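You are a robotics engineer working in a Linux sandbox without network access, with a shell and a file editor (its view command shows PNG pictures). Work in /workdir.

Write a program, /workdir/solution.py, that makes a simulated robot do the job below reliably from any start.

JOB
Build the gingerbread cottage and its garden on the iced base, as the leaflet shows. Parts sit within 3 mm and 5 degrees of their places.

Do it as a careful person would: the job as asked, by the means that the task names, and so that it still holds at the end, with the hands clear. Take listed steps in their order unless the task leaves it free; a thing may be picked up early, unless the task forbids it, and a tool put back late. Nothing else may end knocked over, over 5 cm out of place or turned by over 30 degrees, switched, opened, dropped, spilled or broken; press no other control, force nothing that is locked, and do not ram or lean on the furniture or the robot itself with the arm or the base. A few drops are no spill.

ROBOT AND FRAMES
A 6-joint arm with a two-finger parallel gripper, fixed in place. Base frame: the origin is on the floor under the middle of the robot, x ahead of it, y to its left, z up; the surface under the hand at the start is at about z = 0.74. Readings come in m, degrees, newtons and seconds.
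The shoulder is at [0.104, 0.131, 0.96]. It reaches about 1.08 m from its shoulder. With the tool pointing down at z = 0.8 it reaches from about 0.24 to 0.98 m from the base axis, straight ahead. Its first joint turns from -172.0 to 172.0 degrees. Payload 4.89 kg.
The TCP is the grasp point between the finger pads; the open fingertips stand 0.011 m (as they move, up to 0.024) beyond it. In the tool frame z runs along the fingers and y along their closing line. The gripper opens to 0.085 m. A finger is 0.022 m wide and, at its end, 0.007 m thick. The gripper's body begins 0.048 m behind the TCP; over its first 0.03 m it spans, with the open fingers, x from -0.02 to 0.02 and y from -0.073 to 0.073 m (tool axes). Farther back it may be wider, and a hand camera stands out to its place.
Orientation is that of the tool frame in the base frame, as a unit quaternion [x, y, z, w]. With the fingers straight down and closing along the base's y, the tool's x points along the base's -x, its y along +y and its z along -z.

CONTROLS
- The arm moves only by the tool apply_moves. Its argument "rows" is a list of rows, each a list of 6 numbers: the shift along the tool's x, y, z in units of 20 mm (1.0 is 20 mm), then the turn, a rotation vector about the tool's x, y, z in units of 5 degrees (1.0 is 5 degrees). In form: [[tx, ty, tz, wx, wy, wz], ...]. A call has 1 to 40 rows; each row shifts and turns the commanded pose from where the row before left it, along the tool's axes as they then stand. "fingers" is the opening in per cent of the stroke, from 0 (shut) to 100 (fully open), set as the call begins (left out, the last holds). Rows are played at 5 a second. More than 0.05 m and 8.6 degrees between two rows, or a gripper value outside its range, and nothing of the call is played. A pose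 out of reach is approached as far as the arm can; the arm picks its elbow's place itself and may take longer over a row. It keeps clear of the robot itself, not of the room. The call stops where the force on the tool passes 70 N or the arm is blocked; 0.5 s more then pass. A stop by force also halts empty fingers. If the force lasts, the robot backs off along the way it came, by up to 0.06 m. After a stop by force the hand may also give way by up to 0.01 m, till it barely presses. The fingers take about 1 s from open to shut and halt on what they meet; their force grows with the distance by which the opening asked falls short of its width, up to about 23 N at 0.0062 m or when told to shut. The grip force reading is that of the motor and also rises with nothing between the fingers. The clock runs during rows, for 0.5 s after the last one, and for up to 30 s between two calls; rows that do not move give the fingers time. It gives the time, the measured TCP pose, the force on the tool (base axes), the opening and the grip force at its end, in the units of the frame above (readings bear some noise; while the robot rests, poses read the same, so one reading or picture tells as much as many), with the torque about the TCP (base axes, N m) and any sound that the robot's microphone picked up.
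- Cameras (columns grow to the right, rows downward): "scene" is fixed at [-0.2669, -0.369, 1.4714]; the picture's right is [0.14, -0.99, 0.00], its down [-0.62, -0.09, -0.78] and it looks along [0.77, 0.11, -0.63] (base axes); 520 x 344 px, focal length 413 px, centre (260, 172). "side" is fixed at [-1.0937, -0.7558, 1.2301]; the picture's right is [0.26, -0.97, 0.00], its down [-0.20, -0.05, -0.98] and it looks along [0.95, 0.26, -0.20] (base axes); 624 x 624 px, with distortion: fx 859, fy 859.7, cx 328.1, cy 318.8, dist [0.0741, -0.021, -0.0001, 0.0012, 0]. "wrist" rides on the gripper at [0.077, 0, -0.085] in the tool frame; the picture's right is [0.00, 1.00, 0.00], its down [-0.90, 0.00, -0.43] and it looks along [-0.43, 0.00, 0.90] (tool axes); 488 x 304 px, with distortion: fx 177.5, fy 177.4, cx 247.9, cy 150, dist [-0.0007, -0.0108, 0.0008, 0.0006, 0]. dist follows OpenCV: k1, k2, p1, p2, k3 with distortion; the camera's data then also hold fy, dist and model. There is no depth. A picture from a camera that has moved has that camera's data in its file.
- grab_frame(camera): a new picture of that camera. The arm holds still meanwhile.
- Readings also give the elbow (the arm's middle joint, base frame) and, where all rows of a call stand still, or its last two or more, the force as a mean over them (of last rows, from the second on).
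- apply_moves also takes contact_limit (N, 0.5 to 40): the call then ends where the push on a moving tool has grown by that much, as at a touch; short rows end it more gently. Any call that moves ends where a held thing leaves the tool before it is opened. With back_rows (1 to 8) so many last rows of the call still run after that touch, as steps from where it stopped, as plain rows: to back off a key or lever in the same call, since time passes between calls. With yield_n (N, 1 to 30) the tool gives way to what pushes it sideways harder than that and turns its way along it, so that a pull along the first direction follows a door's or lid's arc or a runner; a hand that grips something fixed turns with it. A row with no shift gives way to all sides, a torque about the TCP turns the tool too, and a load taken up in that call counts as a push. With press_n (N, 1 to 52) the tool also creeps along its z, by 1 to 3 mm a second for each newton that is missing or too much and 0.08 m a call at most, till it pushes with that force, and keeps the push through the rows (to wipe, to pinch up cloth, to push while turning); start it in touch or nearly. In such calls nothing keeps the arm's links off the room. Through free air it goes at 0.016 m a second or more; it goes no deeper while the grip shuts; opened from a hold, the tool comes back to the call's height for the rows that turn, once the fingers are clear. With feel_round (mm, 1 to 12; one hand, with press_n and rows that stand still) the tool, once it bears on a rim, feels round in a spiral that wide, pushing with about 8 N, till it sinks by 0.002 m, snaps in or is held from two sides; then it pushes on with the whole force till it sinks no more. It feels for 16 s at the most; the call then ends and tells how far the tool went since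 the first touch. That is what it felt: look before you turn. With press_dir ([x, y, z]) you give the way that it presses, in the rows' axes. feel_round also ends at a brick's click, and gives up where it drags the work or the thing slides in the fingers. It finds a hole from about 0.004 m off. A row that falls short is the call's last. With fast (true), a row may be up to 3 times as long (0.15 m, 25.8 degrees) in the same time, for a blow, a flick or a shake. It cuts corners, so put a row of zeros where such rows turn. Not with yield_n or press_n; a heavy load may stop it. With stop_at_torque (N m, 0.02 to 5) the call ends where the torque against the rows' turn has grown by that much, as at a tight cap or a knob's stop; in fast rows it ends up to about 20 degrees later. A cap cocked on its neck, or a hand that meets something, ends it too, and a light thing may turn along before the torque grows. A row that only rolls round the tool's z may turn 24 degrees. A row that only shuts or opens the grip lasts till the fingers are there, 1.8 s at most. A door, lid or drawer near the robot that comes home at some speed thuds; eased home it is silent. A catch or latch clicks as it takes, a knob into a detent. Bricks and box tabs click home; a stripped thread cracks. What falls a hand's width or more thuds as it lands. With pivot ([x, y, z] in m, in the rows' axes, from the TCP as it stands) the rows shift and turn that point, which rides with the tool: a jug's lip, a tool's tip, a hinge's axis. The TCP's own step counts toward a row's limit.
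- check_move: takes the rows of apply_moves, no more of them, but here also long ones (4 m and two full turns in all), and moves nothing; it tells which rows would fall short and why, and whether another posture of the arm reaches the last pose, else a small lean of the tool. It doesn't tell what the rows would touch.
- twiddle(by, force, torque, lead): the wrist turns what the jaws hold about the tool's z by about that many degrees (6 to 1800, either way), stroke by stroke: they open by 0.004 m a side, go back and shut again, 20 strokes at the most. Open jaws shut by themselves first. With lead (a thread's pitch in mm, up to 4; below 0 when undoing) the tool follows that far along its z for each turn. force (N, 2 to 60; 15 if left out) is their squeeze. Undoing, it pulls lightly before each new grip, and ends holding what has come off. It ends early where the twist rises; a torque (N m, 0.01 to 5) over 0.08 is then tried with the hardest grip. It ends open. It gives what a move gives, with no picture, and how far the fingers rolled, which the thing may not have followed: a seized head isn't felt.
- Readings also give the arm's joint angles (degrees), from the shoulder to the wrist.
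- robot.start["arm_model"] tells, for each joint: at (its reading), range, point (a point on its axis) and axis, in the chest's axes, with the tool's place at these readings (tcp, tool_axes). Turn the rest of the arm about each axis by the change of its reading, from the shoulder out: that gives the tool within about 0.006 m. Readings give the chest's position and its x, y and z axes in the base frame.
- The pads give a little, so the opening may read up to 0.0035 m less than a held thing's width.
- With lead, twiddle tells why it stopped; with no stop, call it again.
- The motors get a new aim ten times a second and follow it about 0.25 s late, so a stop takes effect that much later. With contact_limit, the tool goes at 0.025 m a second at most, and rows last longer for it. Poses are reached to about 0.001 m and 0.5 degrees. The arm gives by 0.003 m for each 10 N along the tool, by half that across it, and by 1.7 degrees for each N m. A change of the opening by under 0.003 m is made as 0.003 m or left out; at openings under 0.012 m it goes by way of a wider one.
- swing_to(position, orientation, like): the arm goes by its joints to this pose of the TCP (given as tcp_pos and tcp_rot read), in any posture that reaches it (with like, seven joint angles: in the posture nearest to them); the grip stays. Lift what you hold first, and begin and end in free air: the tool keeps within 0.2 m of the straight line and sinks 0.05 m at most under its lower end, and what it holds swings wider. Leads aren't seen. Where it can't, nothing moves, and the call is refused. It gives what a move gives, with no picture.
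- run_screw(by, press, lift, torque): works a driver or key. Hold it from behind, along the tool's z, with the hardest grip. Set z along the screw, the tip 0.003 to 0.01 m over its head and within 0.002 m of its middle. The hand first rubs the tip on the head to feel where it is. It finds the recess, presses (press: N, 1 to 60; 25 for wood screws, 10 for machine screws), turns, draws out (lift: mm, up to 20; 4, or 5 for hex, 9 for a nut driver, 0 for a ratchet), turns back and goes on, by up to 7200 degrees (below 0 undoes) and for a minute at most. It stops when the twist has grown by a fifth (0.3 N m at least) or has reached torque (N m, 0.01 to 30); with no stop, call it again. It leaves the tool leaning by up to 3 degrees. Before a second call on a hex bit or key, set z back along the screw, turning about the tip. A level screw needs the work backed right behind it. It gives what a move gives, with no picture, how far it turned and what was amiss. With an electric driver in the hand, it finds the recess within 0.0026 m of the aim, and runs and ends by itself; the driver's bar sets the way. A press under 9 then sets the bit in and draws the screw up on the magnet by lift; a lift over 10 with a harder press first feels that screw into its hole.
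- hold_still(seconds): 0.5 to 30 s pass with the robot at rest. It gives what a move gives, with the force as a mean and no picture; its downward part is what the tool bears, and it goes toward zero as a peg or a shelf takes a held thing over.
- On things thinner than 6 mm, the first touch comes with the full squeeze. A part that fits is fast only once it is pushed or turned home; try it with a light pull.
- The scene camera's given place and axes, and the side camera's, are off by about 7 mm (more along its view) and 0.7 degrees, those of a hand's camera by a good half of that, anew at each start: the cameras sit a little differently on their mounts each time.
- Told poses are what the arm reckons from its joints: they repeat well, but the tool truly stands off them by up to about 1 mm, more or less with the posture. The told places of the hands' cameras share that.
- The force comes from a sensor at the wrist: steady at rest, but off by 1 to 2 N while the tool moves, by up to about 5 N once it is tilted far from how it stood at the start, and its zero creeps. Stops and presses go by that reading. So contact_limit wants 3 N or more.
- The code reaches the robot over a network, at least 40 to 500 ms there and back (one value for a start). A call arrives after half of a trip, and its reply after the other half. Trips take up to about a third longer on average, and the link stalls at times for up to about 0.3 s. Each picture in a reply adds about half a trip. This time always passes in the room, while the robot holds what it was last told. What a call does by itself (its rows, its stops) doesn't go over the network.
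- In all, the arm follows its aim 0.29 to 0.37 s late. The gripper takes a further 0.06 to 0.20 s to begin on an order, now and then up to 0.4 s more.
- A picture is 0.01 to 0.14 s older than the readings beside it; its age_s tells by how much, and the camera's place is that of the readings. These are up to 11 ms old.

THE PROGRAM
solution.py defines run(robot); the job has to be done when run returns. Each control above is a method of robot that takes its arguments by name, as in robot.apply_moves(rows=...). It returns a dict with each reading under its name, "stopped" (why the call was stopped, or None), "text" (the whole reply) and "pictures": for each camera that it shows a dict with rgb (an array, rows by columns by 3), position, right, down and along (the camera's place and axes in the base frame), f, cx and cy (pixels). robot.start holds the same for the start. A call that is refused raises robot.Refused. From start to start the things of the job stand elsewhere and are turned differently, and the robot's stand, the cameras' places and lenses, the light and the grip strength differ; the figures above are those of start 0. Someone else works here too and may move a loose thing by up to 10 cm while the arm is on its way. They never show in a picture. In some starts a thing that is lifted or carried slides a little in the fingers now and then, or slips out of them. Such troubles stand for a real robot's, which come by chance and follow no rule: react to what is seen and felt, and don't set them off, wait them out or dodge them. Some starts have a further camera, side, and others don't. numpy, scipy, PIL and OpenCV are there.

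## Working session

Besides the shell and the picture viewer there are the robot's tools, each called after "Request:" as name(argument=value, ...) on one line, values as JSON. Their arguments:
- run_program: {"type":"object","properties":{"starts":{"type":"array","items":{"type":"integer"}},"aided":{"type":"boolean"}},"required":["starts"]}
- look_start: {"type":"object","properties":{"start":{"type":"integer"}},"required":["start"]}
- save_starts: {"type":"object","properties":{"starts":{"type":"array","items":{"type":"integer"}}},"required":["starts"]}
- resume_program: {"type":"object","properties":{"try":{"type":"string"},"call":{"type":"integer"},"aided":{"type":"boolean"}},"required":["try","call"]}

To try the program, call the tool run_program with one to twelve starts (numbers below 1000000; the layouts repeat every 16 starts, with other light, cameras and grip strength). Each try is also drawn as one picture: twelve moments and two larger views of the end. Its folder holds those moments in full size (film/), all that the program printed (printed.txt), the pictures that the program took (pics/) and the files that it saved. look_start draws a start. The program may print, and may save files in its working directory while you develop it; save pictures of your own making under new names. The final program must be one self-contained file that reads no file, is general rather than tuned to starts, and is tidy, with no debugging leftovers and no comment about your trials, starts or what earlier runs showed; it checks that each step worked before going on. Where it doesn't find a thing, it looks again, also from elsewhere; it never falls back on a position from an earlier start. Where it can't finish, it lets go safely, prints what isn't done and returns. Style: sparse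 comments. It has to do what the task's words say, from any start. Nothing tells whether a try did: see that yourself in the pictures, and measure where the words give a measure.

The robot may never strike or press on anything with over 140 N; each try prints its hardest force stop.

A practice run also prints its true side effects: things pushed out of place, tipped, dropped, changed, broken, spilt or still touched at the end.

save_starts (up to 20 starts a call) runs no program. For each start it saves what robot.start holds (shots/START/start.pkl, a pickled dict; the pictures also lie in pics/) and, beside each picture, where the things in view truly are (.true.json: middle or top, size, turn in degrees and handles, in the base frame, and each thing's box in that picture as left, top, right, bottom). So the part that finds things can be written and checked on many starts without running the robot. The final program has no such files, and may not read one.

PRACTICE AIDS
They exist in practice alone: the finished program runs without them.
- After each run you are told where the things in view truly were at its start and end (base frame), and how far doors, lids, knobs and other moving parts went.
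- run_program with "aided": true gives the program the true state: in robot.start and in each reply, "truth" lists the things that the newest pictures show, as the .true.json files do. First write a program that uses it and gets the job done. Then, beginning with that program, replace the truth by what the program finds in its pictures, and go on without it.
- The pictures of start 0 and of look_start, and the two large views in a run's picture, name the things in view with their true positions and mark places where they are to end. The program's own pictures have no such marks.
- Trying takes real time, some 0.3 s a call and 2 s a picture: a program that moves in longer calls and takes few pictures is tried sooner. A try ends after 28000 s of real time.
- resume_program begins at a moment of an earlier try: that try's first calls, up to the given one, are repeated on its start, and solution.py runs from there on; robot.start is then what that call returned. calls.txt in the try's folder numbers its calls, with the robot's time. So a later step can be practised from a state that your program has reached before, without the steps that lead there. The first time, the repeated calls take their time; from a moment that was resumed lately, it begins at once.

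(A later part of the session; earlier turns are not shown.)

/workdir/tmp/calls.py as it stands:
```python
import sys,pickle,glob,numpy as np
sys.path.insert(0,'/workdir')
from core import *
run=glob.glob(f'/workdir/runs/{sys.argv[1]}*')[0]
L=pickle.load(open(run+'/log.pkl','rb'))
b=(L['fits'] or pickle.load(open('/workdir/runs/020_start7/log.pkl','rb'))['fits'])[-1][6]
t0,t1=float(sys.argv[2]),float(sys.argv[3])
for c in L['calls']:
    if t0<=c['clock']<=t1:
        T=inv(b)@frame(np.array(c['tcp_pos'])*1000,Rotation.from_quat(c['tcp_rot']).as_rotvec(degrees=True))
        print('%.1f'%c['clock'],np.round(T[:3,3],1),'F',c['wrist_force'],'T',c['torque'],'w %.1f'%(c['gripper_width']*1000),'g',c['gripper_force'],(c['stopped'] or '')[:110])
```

```bash
cd /workdir; grep -E "v\[(7[0-3]|69, 70, 71|.*71|9[6-8]|.*96|99|99, 100)\]" runs/031_start1/printed.txt | cut -c1-170; n=$(grep -E "GABLE v\[(72|73|97|98)\]" runs/031_start1/printed.txt | sed 's/.*fit#\([0-9]*\).*/\1/' | tr '\n' ' '); python3 tmp/fits.py 031:1 v71 $n v99; python3 tmp/calls.py 031_start1 368 398 | cut -c1-120
```

```text
  fit#51 GABLE v[68, 69, 70, 71] 0.80 by [-0.0, -0.2, 0.0] [-0.0, 0.0, -0.1] at [-153.0, -98.4, 23.9] [105.8, -11.9, -24.7]
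  fit#52 GABLE v[72] 0.50 by [-0.7, 0.0, 0.3] [-1.3, 0.4, 0.3] at [-158.2, -91.3, 28.1] [97.3, -2.1, -29.6]
  fit#53 GABLE v[73] 0.30 by [-0.8, 1.0, 1.4] [1.2, 2.1, -1.5] at [-179.5, 6.8, 20.3] [-3.1, -0.4, 115.8]
  fit#80 GABLE v[93, 94, 95, 96] 0.85 by [-0.0, -0.0, 0.1] [0.0, -0.0, -0.1] at [-166.1, 6.7, 4.3] [62.7, -45.9, -59.5]
  fit#81 GABLE v[97] 0.76 by [1.9, 1.5, -0.7] [2.2, -1.8, 0.2] at [-165.1, 8.3, 24.0] [61.7, -48.6, -59.0]
  fit#82 GABLE v[98] 0.68 by [0.5, 0.1, -0.9] [1.4, -1.9, -0.2] at [-183.5, 7.5, 19.5] [-2.6, 0.1, -117.1]
  fit#83 GABLE v[99] 0.40 by [-0.4, -0.2, -3.1] [0.6, -0.4, -1.0] at [-182.6, -4.1, -6.6] [-4.1, 5.7, -121.0]
  fit#84 GABLE v[99, 100] 0.34 by [-0.6, -0.1, 0.8] [-0.5, 0.3, -0.5] at [-182.1, -4.1, -2.8] [-2.3, 4.4, -120.6]
  fit#137 ROOF v[171] 0.80 by [0.5, -0.4, 0.1] [0.1, -0.0, 0.1] at [-1.4, 4.6, 107.6] [0.2, 45.0, 0.1]
  fit#162 STICK v[196] 0.60 by [0.5, -0.2, -0.0] [-0.0, 0.0, -0.5] at [86.0, 4.8, 14.4] [0.3, 0.1, 0.1]
369.0 [-30.1  44.8 182.6] F [0.1, -0.2, 0.6] T [0.02, 0.02, -0.03] w 22.0 g 0.1 
371.6 [-17.5  37.9 166. ] F [0.2, -0.2, -0.1] T [0.02, 0.03, 0.01] w 22.0 g 0.1 
376.4 [-287.5   33.3  147.6] F [0.4, -0.2, 1.5] T [0.01, 0.08, -0.01] w 22.0 g 0.1 
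379.8 [-300.    39.4  153.5] F [0.1, -0.6, 0.3] T [0.08, 0.02, -0.02] w 22.0 g 0.0 
382.1 [-299.8   39.2  145.6] F [0.2, 0.2, 0.8] T [-0.04, 0.04, 0.0] w 22.0 g 0.2 
385.1 [-300.    39.5  101.4] F [1.0, -0.7, 0.2] T [0.09, 0.15, 0.0] w 22.0 g 0.0 
386.9 [-300.    39.5  101.4] F [0.9, -0.5, 0.5] T [0.05, 0.11, 0.01] w 6.5 g 25.9 
388.8 [-299.8   39.5  119.9] F [1.0, -0.2, -0.6] T [0.02, 0.14, -0.01] w 6.5 g 25.2 
395.3 [-29.7 -73.8 141.3] F [-0.2, -0.5, -0.2] T [0.08, -0.01, -0.01] w 6.5 g 26.0 
```

View /workdir/tmp/a.png

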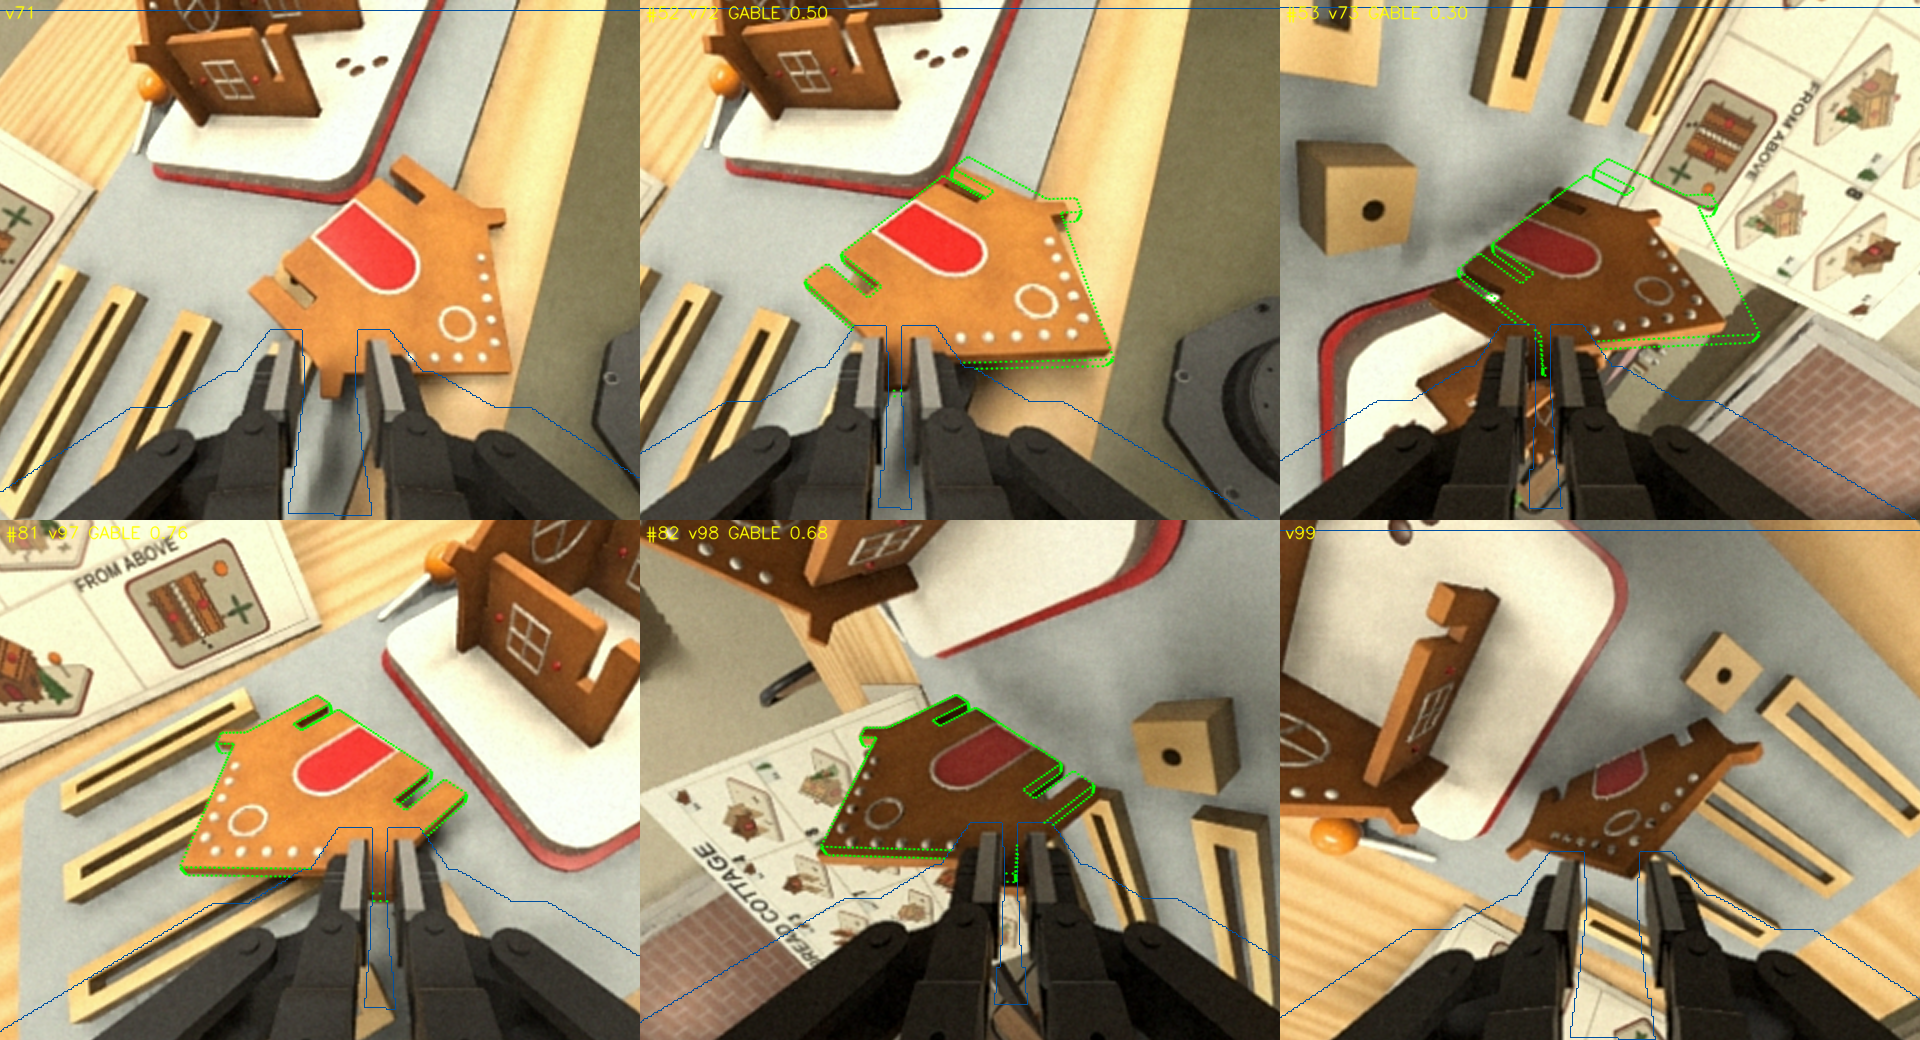

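```bash
cd /workdir; sed -i "s#runs/{sys.argv\[1\]}\*#runs/{sys.argv[1]}#" tmp/calls.py; python3 - <<'EOF'
import pickle,numpy as np
for r in ('031_start7','031_start9','031_start8'):
    L=pickle.load(open('runs/%s/log.pkl'%r,'rb'))
    cs=[c for c in L['calls'] if 'out of reach' in c['text']][:2] or L['calls'][-3:]
    for c in cs: print(r,c['joint angles'],c['tcp_pos'],[l for l in c['text'].split('\n') if 'reach' in l])
    js=np.array([c['joint angles'] for c in L['calls']]); print(js.min(0),js.max(0))
EOF
grep -B9 -A1 "right roof: the fingers met" runs/031_start1/printed.txt runs/031_start10/printed.txt | cut -d- -f2- | cut -c1-150; grep -A8 "hunt candy" runs/031_start1/printed.txt | cut -c1-160; grep -A4 "Pinch w 9.9" runs/031_start9/printed.txt | grep "grasped\|feel"; python3 tmp/fits.py 031:1 $(grep -A8 "hunt candy" runs/031_start1/printed.txt | grep -m1 STICK | sed 's/.*fit#\([0-9]*\).*/\1/')
```

```text
031_start7 [-111.0, 32.2, 0.0, 128.4, 187.2, 51.1, -50.9] [0.137, -0.5976, 0.8256] ["out of reach, approached as far as the arm can: row 40 (row 40: the arm would meet the robot's body; short by 0.002 m and 5.0 degrees)"]
031_start7 [-111.0, 32.1, 0.0, 128.4, 187.1, 51.2, -50.8] [0.1371, -0.5974, 0.8268] ["out of reach, approached as far as the arm can: row 1 (row 1: the arm would meet the robot's body; short by 0.004 m and 0.0 degrees)"]
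[-111.9   -3.8    0.    78.6   77.8   49.3 -109.5] [-13.   46.3   0.  133.2 187.2 107.  120.7]
031_start9 [-112.4, 32.6, 0.0, 106.4, 135.7, 41.5, -26.8] [0.1312, -0.6535, 0.8565] ["out of reach, approached as far as the arm can: row 2 (row 2: the arm would meet the robot's body; short by 0.003 m and 5.0 degrees)"]
031_start9 [-112.4, 32.6, 0.0, 106.4, 135.7, 41.5, -26.9] [0.1313, -0.6533, 0.8563] ["out of reach, approached as far as the arm can: row 1 (row 1: the arm would meet the robot's body; short by 0.004 m and 0.0 degrees)"]
[-112.4  -12.5    0.    17.7   53.7   20.8 -170.2] [-15.2  66.5   0.  121.1 220.6 120.5 168.7]
031_start8 [-116.0, 63.2, 0.0, 35.5, 52.3, 45.4, 157.7] [0.0217, -0.7724, 0.9017] []
031_start8 [-117.4, 66.2, 0.0, 27.0, 46.0, 46.4, 156.4] [-0.0039, -0.7772, 0.9168] []
031_start8 [-117.4, 66.6, 0.0, 19.0, 38.4, 46.4, 156.4] [-0.0039, -0.778, 0.966] []
[-117.4   -1.6    0.    19.    38.4   42.8 -160.3] [-19.8  68.3   0.  148.1 241.8 141.4 161.1]
  fit#110 ROOF v[136] 0.87 by [0.3, 0.3, 0.0] [-0.0, -0.0, 0.0] at [-57.7, 4.7, 108.4] [68.8, 0.1, -166.3]
== confirm right roof t=814 cpu 78 call 423
  fit#111 ROOF v[137] 0.47 by [-0.2, -0.6, 0.0] [0.0, -0.0, 0.2] at [-1.3, 4.4, 107.3] [0.1, 45.0, 0.2]
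== confirm right roof t=819 cpu 78 call 425
  fit#112 ROOF v[138, 139] 0.77 by [0.6, -0.4, 0.3] [0.3, 1.0, 0.7] at [-2.5, 4.5, 104.4] [-54.1, 0.2, -171.6]
== fetch right roof t=827 cpu 82 call 429
  grip Grip w 18 [0.0, 0.0, 32.0] [-180.0, 0.0, 0.0] tilt 35
  fit#113 ROOF v[140] 0.44 by [0.8, 0.3, 0.1] [0.0, 0.1, 0.0] at [-3.1, 4.2, 105.0] [-54.0, 0.2, -171.7]
  feel left 2.87 [ 0.  -0.1 -2.9] stop [-1.4 -2.   1. ] w 39.1 g 0.1
runs/031_start1/printed.txt:right roof: the fingers met something
  feel left 0.00 [-0.5 -0.5 -0. ]  [ 0.3 -2.2  0.6] w 39.1 g 0.0
-
== confirm left roof t=627 cpu 49 call 269
  fit#68 ROOF v[80] 0.73 by [0.9, -0.0, 0.1] [-0.1, -0.1, -0.2] at [-58.2, 5.0, 108.0] [-68.7, -0.2, 166.2]
== confirm right roof t=633 cpu 49 call 271
== confirm right roof t=633 cpu 49 call 271
  fit#69 ROOF v[81, 82] 0.97 by [-0.8, -0.0, -3.0] [-0.3, 6.7, 0.7] at [240.0, 10.8, -3.2] [5.0, 5.5, -89.8]
== fetch right roof t=642 cpu 53 call 275
  grip Grip w 18 [0.0, 0.0, 32.0] [-180.0, 0.0, 0.0] tilt 7
  fit#70 ROOF v[83] 0.46 by [-1.0, -0.1, -0.2] [0.0, -0.3, 0.0] at [240.0, 11.8, -3.3] [4.8, 5.2, -89.7]
  feel left 3.18 [ 0.3  0.3 -3.2] stop [ 1.2 -0.5  1.8] w 39.2 g 0.1
runs/031_start10/printed.txt:right roof: the fingers met something
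  feel left 0.00 [ 0.1  0.2 -0.5]  [0.5 0.1 0.8] w 39.2 g 0.1
== hunt candy stick t=855 cpu 86 call 442
  fit#116 STICK v[146, 147] 0.37 by [0.6, -0.1, 1.1] [-0.6, 0.0, 0.1] at [84.4, -35.8, 23.5] [-0.0, -1.1, 178.1]
  fit#117 STICK v[150, 151] 0.52 by [-0.6, 0.7, 0.4] [-0.7, -0.0, -0.6] at [86.0, 4.7, 14.7] [0.7, 0.1, 0.5]
FOUND candy stick [86.   4.7 14.7] tilt 1 normal 89
TRUE  striped candy stick [83.3  5.1 24.6] tilt 55
== fetch candy stick t=891 cpu 92 call 459
candy stick: the hand has no room to take it
  feel left 0.00 [-0.6  0.2 -0.1]  [ 0.  -0.3 -0.7] w 78.0 g 0.0
  feel left 0.00 [-0.5  0.4  0.3]  [ 0.5 -1.1 -1.1] w 78.0 g 0.0
  feel left 0.00 [ 0.6  0.3 -0.3]  [-0.2 -0.6  0.7] w 23.5 g 0.0
  grasped w 9.5 g 15.4 held [96.6, -1.5, 21.0] [-42.0, -101.1, 100.4]
  feel left 1.51 [ 1.4  0.7 -0.6] stop [ 3.6  1.8 -1. ] w 22.8 g 0.0
  grasped w 9.9 g 9.9 held [42.2, -0.3, 95.9] [94.0, 121.9, -78.5]
  feel left 3.82 [ 2.9  0.1 -2.5] stop [-0.2 -5.2  0.9] w 23.5 g 0.1
  grasped w 8.8 g 4.2 held [53.3, 0.2, 90.0] [-98.1, -69.0, -0.1]
  feel left 2.58 [ 1.6  0.1 -2.1] stop [ 2.6 -0.1 -0.4] w 24.1 g 0.1
  grasped w 9.5 g 8.9 held [54.9, -0.9, 88.0] [90.0, 127.2, -89.9]
  feel left 1.85 [ 1.3  0.5 -1.3] stop [ 0.9 -3.6  1.1] w 23.1 g 0.0
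  grasped w 9.5 g 8.2 held [42.6, 0.3, 96.6] [-99.5, -76.5, -8.7]
```

View /workdir/tmp/a.png

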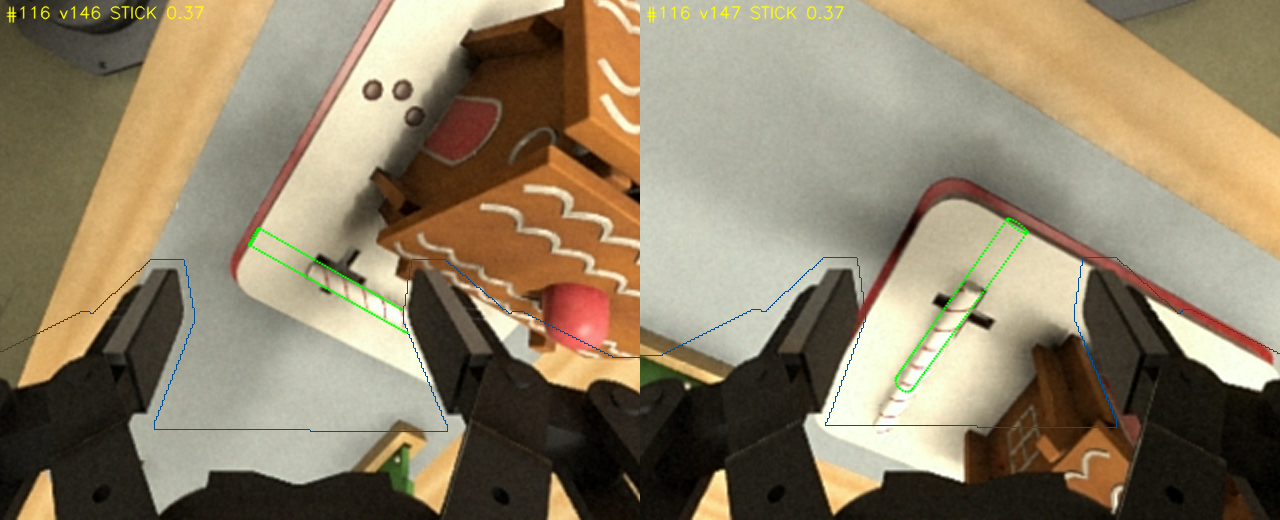

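```bash
cd /workdir && wc -l src/* && cat build.sh && cat src/10_geometry.py src/30_arm.py
```

```text
  259 src/10_geometry.py
  386 src/20_vision.py
  149 src/30_arm.py
  343 src/40_bench.py
  614 src/50_parts.py
   99 src/dbg.py
 1850 total
#!/bin/bash
cd /workdir
cat src/[0-9]*.py > core.py
if [ "$1" = final ]; then cp core.py solution.py; else cat core.py src/dbg.py $1 > solution.py; fi
python3 -c "import solution"
"""Builds the gingerbread cottage and its garden. Lengths are in mm, angles in degrees.

The board frame has its origin on the board under the middle of the iced base, x toward the
garden, y toward the back of the cottage and z up.
"""
import contextlib
import copy
import itertools

import cv2
import numpy as np
from scipy.optimize import least_squares
from scipy.spatial.transform import Rotation

UP = np.array([0.0, 0.0, 1.0])


class Trouble(Exception):
    """A step did not work."""


class Slipped(Trouble):
    """The held part has left the fingers."""


# ---------------------------------------------------------------- poses

def frame(shift=(0, 0, 0), turn=(0, 0, 0)):
    pose = np.eye(4)
    pose[:3, :3] = cv2.Rodrigues(np.radians(np.asarray(turn, float)))[0]
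    pose[:3, 3] = shift
    return pose


def yawed(shift, yaw):
    return frame(shift, (0, 0, yaw))


def from_axes(origin, x, z):
    z = unit(z)
    y = unit(np.cross(z, x))
    pose = frame(origin)
    pose[:3, :3] = np.column_stack([np.cross(y, z), y, z])
    return pose


def inv(pose):
    back = np.eye(4)
    back[:3, :3] = pose[:3, :3].T
    back[:3, 3] = -pose[:3, :3].T @ pose[:3, 3]
    return back


def carry(pose, points):
    return np.asarray(points, float) @ pose[:3, :3].T + pose[:3, 3]


def turn_of(pose):
    return Rotation.from_matrix(pose[:3, :3]).as_rotvec(degrees=True)


def raised(pose, height):
    return frame(UP * height) @ pose


def unit(v):
    v = np.asarray(v, float)
    return v / np.maximum(np.linalg.norm(v, axis=-1, keepdims=True), 1e-9)


def gap(a, b):
    """Distance and angle between two poses."""
    return np.linalg.norm(a[:3, 3] - b[:3, 3]), np.linalg.norm(turn_of(inv(a) @ b))


def angle(a, b):
    return np.degrees(np.arccos(np.clip(unit(a) @ unit(b), -1, 1)))


def span(reach, step):
    count = int(round(reach / step))
    return np.arange(-count, count + 1) * step


# ---------------------------------------------------------------- shapes

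def line(a, b, spacing=2.0, inset=1.0):
    """Rows of point and tangent along a straight edge."""
    a, b = np.asarray(a, float), np.asarray(b, float)
    length = np.linalg.norm(b - a)
    if length < 3 * inset:
        return np.zeros((0, 6))
    at = np.linspace(inset, length - inset, max(2, int(length / spacing)))
    way = (b - a) / length
    return np.column_stack([a + at[:, None] * way, np.tile(way, (len(at), 1))])


def ring(centre, axis, radius, count):
    basis = from_axes(centre, np.roll(axis, 1) + (0.3, 0.5, 0.1), axis)[:3, :3]
    turn = np.linspace(0, 2 * np.pi, count, endpoint=False)
    out = np.column_stack([np.cos(turn), np.sin(turn), 0 * turn]) @ basis.T
    return np.column_stack([centre + radius * out, np.cross(basis[:, 2], out)])


class Prism:
    """An outline in x and z, drawn out along y."""
    GRAIN = 0.25

    def __init__(self, outline, half):
        self.outline, self.half = np.array(outline, float), half
        low, high = self.outline.min(0), self.outline.max(0)
        self.low, self.high = np.array([low[0], -half, low[1]]), np.array([high[0], half, high[1]])
        self.middle = (self.low + self.high) / 2
        self.corner = low - 2
        filled = np.zeros(((high - low + 4) / self.GRAIN).astype(int)[::-1] + 1, np.uint8)
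        cv2.fillPoly(filled, [np.round((self.outline - self.corner) / self.GRAIN).astype(np.int32)], 1)
        self.inside = cv2.erode(filled, np.ones((3, 3), np.uint8)) > 0
        self.outside = cv2.distanceTransform(1 - filled, cv2.DIST_L2, 5) * self.GRAIN
        rims = []
        for before, here, after in zip(np.roll(self.outline, 1, 0), self.outline, np.roll(self.outline, -1, 0)):
            rims += [line((here[0], y, here[1]), (after[0], y, after[1])) for y in (-half, half)]
            if unit(here - before) @ unit(after - here) < 0.6:
                rims.append(line((here[0], -half, here[1]), (here[0], half, here[1]), min(2.0, half / 5)))
        self.rims = np.vstack(rims)

    def edges(self, eye):
        return self.rims[~self.hides(self.rims[:, :3], eye)]

    def face(self, spacing):
        """Evenly spread points of the middle plane."""
        xs, zs = (self.middle[k] + span(self.high[k] - self.middle[k] - spacing / 2, spacing) for k in (0, 2))
        points = np.array([(x, 0, z) for x in xs for z in zs])
        return points[self.inside[self.cell(points)]]

    def cell(self, points):
        index = np.round((points[..., ::2] - self.corner) / self.GRAIN).astype(int)
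        index = np.clip(index, 0, np.array(self.inside.shape[::-1]) - 1)
        return index[..., 1], index[..., 0]

    def hides(self, points, eye):
        ray = eye - points
        ray = np.where(abs(ray) < 1e-6, 1e-6, ray)
        ends = np.stack([(self.low + 0.02 - points) / ray, (self.high - 0.02 - points) / ray])
        enter, leave = np.maximum(ends.min(0).max(1), 0), np.minimum(ends.max(0).min(1), 1)
        at = enter[:, None] + (leave - enter)[:, None] * np.linspace(0, 1, 40)
        samples = points[:, None] + at[..., None] * ray[:, None]
        return (leave > enter) & self.inside[self.cell(samples)].any(1)

    def distance(self, points):
        near = np.clip(points, self.low, self.high)
        return np.hypot(np.linalg.norm(points - near, axis=-1), self.outside[self.cell(near)])


def box(half_x, half_y, bottom, top):
    return Prism([(-half_x, bottom), (half_x, bottom), (half_x, top), (-half_x, top)], half_y)


def biscuit(right_half):
    return Prism(right_half + [(-x, z) for x, z in right_half[::-1] if x], 3.5)


class Round:
    """Balls (centre, radius) and rods (end, end, radius); their edges depend on the view."""

    def __init__(self, balls=(), rods=()):
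        self.balls = [(np.array(c, float), r) for c, r in balls]
        self.rods = [(np.array(a, float), np.array(b, float), r) for a, b, r in rods]

    def edges(self, eye):
        rims = []
        for centre, radius in self.balls:
            sine = radius / np.linalg.norm(eye - centre)
            way = unit(eye - centre)
            rims.append(ring(centre + way * radius * sine, way, radius * np.sqrt(1 - sine ** 2), 48))
        for a, b, radius in self.rods:
            way = unit(b - a)
            out = eye - a - way * ((eye - a) @ way)
            sine = radius / max(np.linalg.norm(out), radius)
            side = np.cross(way, unit(out)) * np.sqrt(1 - sine ** 2)
            for sign in (-1, 1):
                offset = radius * (unit(out) * sine + sign * side)
                rims.append(line(a + offset, b + offset))
            rims += [ring(end, way, radius, 20) for end in (a, b)]
        rims = np.vstack(rims)
        return rims[~self.hides(rims[:, :3], eye)]

    def distance(self, points):
        apart = [np.linalg.norm(points - centre, axis=-1) - radius for centre, radius in self.balls]
        for a, b, radius in self.rods:
            way, length = unit(b - a), np.linalg.norm(b - a)
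            along = (points - a) @ way
            across = np.linalg.norm(points - a - along[..., None] * way, axis=-1)
            apart.append(np.maximum(across - radius, abs(along - length / 2) - length / 2))
        return np.min(apart, axis=0)

    def hides(self, points, eye):
        samples = points[:, None] + unit(eye - points)[:, None] * np.arange(0.5, 90, 1.5)[:, None]
        return (self.distance(samples) < -0.2).any(1)


class Group:
    """A shape with attachments that hide things and take up room, but show no edges."""

    def __init__(self, main, *others):
        self.main, self.all = main, (main, *others)

    def edges(self, eye):
        rims = self.main.edges(eye)
        return rims[~self.hides(rims[:, :3], eye)]

    def hides(self, points, eye):
        return np.any([shape.hides(points, eye) for shape in self.all], axis=0)

    def distance(self, points):
        return np.min([shape.distance(points) for shape in self.all], axis=0)


class Icing:
    """The edges of the base's white top; the white lies to the left of each tangent."""
    bright_left = True

    def __init__(self):
        rims = [line((-105, -95, ICING), (105, -95, ICING), 5), line((125, -75, ICING), (125, 75, ICING), 5),
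                line((105, 95, ICING), (-105, 95, ICING), 5), line((-125, 75, ICING), (-125, -75, ICING), 5)]
        for cut in CUTS:
            cut = np.column_stack([cut, np.full(len(cut), ICING)])
            rims += [line(a, b, 3, 2) for a, b in zip(cut, np.roll(cut, -1, 0))]
        self.rims = np.vstack(rims + [ring(np.array([*HOLE, ICING]), -UP, 3.4, 12)])

    def edges(self, eye):
        return self.rims


TABLE = 740.0
BOARD_THICKNESS = 10.0
ICING = 18.0
SLOT_FLOOR = 8.0
HOUSE = np.array([-30.0, 5.0])
TREE = np.array([78.0, -35.0])
HOLE = np.array([82.0, 52.0])
CROSS_ARM = np.array([(-4.2, 4.2), (-4.2, 18.7), (4.2, 18.7)])
CUTS = [HOUSE + (x, 0) + np.array([(-4.2, -58.7), (-4.2, 58.7), (4.2, 58.7), (4.2, -58.7)]) for x in (-42, 42)]
CUTS.append(TREE + np.vstack([CROSS_ARM @ yawed((0, 0, 0), 90 * k)[:2, :2] for k in range(4)]))

BASE_TOP = Icing()
WALL = biscuit([(58, 0), (58, 66), (46.2, 66), (44.2, 64), (44.2, 36), (35.8, 36), (35.8, 64), (33.8, 66)])
GABLE = biscuit([(37.8, 0), (37.8, 28), (46.2, 28), (46.2, 0), (60, 0), (60, 52), (70.5, 62.5), (63.5, 69.5),
                 (56, 62), (0, 118)])
TREE_SIDE = [(18, 0), (18, 12), (32, 12), (20, 38), (27, 38), (14.5, 60), (20, 60)]
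NOTCHED_TREE = biscuit(TREE_SIDE + [(11.5, 82), (6.2, 82), (4.2, 80), (4.2, 40)])
POINTED_TREE = biscuit([(4.2, 42), (4.2, 0)] + TREE_SIDE + [(0, 104)])
GUMDROP = np.array([0.0, 0.0, 17.0])
ROOF = Group(box(38, 62, 0, 6), Round(balls=[(GUMDROP, 9)], rods=[((0, 0, 6), GUMDROP, 9)]))
STICK = Round(rods=[((0, -60, 0), (0, 60, 0), 6)])
STRIPE_PITCH = 15.0
BALL = Round(balls=[((0, 0, 0), 14.4)])
TIP = np.array([0.0, 0.0, -66.0])
LOLLIPOP = Round(balls=[((0, 0, 0), 14.4), (TIP + 1.2 * UP, 1.2)], rods=[((0, 0, -14), (0, 0, -61), 2.5)])
NIB = Group(Round(balls=[(2.5 * UP, 2.5)]), Round(rods=[(2.5 * UP, 60 * UP, 2.6)]))


# ---------------------------------------------------------------- the arm

STILL = [0.0] * 6
TRAVEL_STEP = 30.0
FINE_STEP = 3.0


def hand_balls(opening):
    """Rows of centre and radius that cover the hand and its camera, in the tool frame."""
    tip, inner = fingertip(opening), opening / 2
    balls = []
    for side in (-1, 1):
        balls += [(x, side * (inner + y), tip - 0.5, 0.5) for x in (-10.5, -3.5, 3.5, 10.5) for y in (0.5, 6.5)]
        balls += [(x, side * (inner + 4 + 0.2 * back), tip - back, 4)
                  for x in (-7, 0, 7) for back in (4, 10, 16, 22, 28, 34)]
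        joint, knuckle = np.array([inner + 22, tip - 48]), np.array([51 + 0.12 * opening, -63 - 0.27 * opening])
        links = [joint + (knuckle - joint) * k for k in np.linspace(-0.15, 1, 6)] + [(inner + 10, tip - 40)]
        balls += [(x, side * y, z, 9) for x in (-8, 8) for y, z in links]
        balls += [(x, side * (inner / 2 + 10), z, 11) for x in (-9, 9) for z in (-40, -55, -70)]
    balls += [(0, 0, z, 42) for z in range(-92, -250, -25)]
    return np.array(balls + [(86, 0, -102, 28), (55, 0, -128, 22)], float)


class Arm:
    def __init__(self, robot):
        self.robot = robot
        model = robot.start['arm_model']
        chest = np.array(robot.start['chest position']) * 1000
        self.zero, self.limits = np.array(model['at']), np.array(model['range'])
        self.points, self.axes = np.array(model['point']) * 1000 + chest, np.array(model['axis'])
        x_axis, _, z_axis = model['tool_axes']
        self.rest = from_axes(np.array(model['tcp']) * 1000 + chest, x_axis, z_axis)
        self.note(robot.start)
        self.aim = self.tool
        self.holding = False

    def note(self, reply):
        self.tool = frame(np.array(reply['tcp_pos']) * 1000,
                          Rotation.from_quat(reply['tcp_rot']).as_rotvec(degrees=True))
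        self.joints = np.array(reply['joint angles'], float)
        self.opening = reply['gripper_width'] * 1000
        self.force = np.array(reply.get('mean force') or reply['wrist_force'], float)
        self.squeeze = reply['gripper_force']
        self.stopped = reply['stopped'] or ('out of reach' if 'out of reach' in reply['text'] else None)

    def chain(self, joints):
        """The tool's pose, and a point and the axis of each joint."""
        pose, points, axes = np.eye(4), [], []
        for turn, point, axis in zip(joints - self.zero, self.points, self.axes):
            points.append(carry(pose, point))
            axes.append(pose[:3, :3] @ axis)
            pose = pose @ frame(point, axis * turn) @ frame(-point)
        return pose @ self.rest, np.array(points), np.array(axes)

    def solve(self, goal, joints):
        for _ in range(12):
            pose, points, axes = self.chain(joints)
            miss = np.r_[goal[:3, 3] - pose[:3, 3], 4 * turn_of(goal @ inv(pose))]
            if np.linalg.norm(miss) < 1:
                within = (joints >= self.limits[:, 0] + 3) & (joints <= self.limits[:, 1] - 3)
                return joints if within[self.axes.any(1)].all() and joints[3] > 15 else None
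            slope = np.vstack([np.radians(np.cross(axes, pose[:3, 3] - points)).T, 4 * axes.T])
            joints = joints + np.clip(np.linalg.solve(slope.T @ slope + 0.02 * np.eye(7), slope.T @ miss), -25, 25)
        return None

    def link_balls(self, joints):
        tool, points, _ = self.chain(joints)
        links = [(points[3], points[4], 8, 84), (1.3 * points[4] - 0.3 * points[5], points[5], 5, 66),
                 (points[5], carry(tool, (0, 0, -242)), 3, 66)]
        return np.vstack([np.column_stack([np.linspace(a, b, count), np.full(count, radius)]) for a, b, count, radius in links])

    def route(self, start, joints, goal):
        """A straight way to the goal that the joints allow: a function of progress, and stations on it."""
        quaternion = Rotation.from_matrix(goal[:3, :3] @ start[:3, :3].T).as_quat()
        short = (2 * np.degrees(np.arctan2(quaternion[2], quaternion[3])) + 180) % 360 - 180
        lean = turn_of(yawed((0, 0, 0), -short) @ goal @ inv(start))
        shift = goal[:3, 3] - start[:3, 3]
        for yaw in (short, short - np.copysign(360, short)):
            def way(done, yaw=yaw):
                pose = yawed((0, 0, 0), yaw * done) @ frame(turn=lean * done) @ start
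                pose[:3, 3] = start[:3, 3] + shift * done
                return pose

            turn = abs(yaw) + np.linalg.norm(lean)
            stations, now = [], joints
            for done in np.linspace(0, 1, 2 + int(max(turn / 12, np.linalg.norm(shift) / 15)))[1:]:
                now = self.solve(way(done), now)
                if now is None:
                    break
                stations.append((way(done), now))
            else:
                return way, turn, stations
        return None

    def play(self, poses, **options):
        """Rows count from the commanded pose, which no reading tells, so aim keeps track of it."""
        for first in range(0, len(poses), 40):
            batch = poses[first:first + 40]
            steps = [inv(last) @ pose for last, pose in zip([self.aim] + batch, batch)]
            rows = [[float(v) for v in np.r_[step[:3, 3] / 20, turn_of(step) / 5]] for step in steps]
            self.note(self.robot.apply_moves(rows=rows, **options))
            self.aim = self.tool if self.stopped else batch[-1]
            if self.holding and ('left the tool' in (self.stopped or '') or self.squeeze < 0.4):
                raise Slipped('it slipped out of the fingers')
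            if self.stopped:
                return False
        return True

    def move(self, *goals, step=TRAVEL_STEP):
        """Goes through the goals in free air."""
        poses, pose, joints = [], self.aim, self.joints
        for goal in goals:
            found = self.route(pose, joints, goal)
            if found is None:
                raise Trouble('a pose is out of reach')
            way, turn, stations = found
            count = 1 + int(max(turn / 7.5, gap(pose, goal)[0] / step))
            poses += [way(done) for done in np.linspace(0, 1, count + 1)[1:]]
            pose, joints = goal, stations[-1][1]
        if not self.play(poses + [pose]):
            raise Trouble('the arm was stopped: ' + self.stopped)
        miss = inv(self.aim) @ self.tool
        self.aim = self.aim @ frame(0.3 * miss[:3, 3], 0.3 * turn_of(miss))

    def land(self, goal):
        """Comes down exactly on the goal. The joints stick in small moves, so each try starts from above."""
        for _ in range(4):
            self.move(raised(goal, 14), goal, step=8)
            if np.linalg.norm((self.tool - goal)[:2, 3]) + gap(self.tool, goal)[1] < 0.55:
                break

    def feel(self, goal, limit=4.0, step=FINE_STEP):
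        """Creeps straight to the goal, or till it touches something. Gives the way left."""
        shift = self.aim[:3, 3] - goal[:3, 3]
        count = 1 + int(np.linalg.norm(shift) / step)
        if self.play([frame(shift * left) @ goal for left in np.linspace(1, 0, count + 1)[1:]], contact_limit=limit):
            return 0.0
        left = (self.tool - goal)[:3, 3] @ unit(shift)
        self.aim = frame(unit(shift) * left) @ goal
        return left

    def fingers(self, opening):
        self.note(self.robot.apply_moves(rows=[STILL] * 2, fingers=float(np.clip(opening / 0.87, 0, 100))))
        return self.opening

    def picture(self, camera):
        return self.robot.grab_frame(camera=camera)['pictures'][camera]
```

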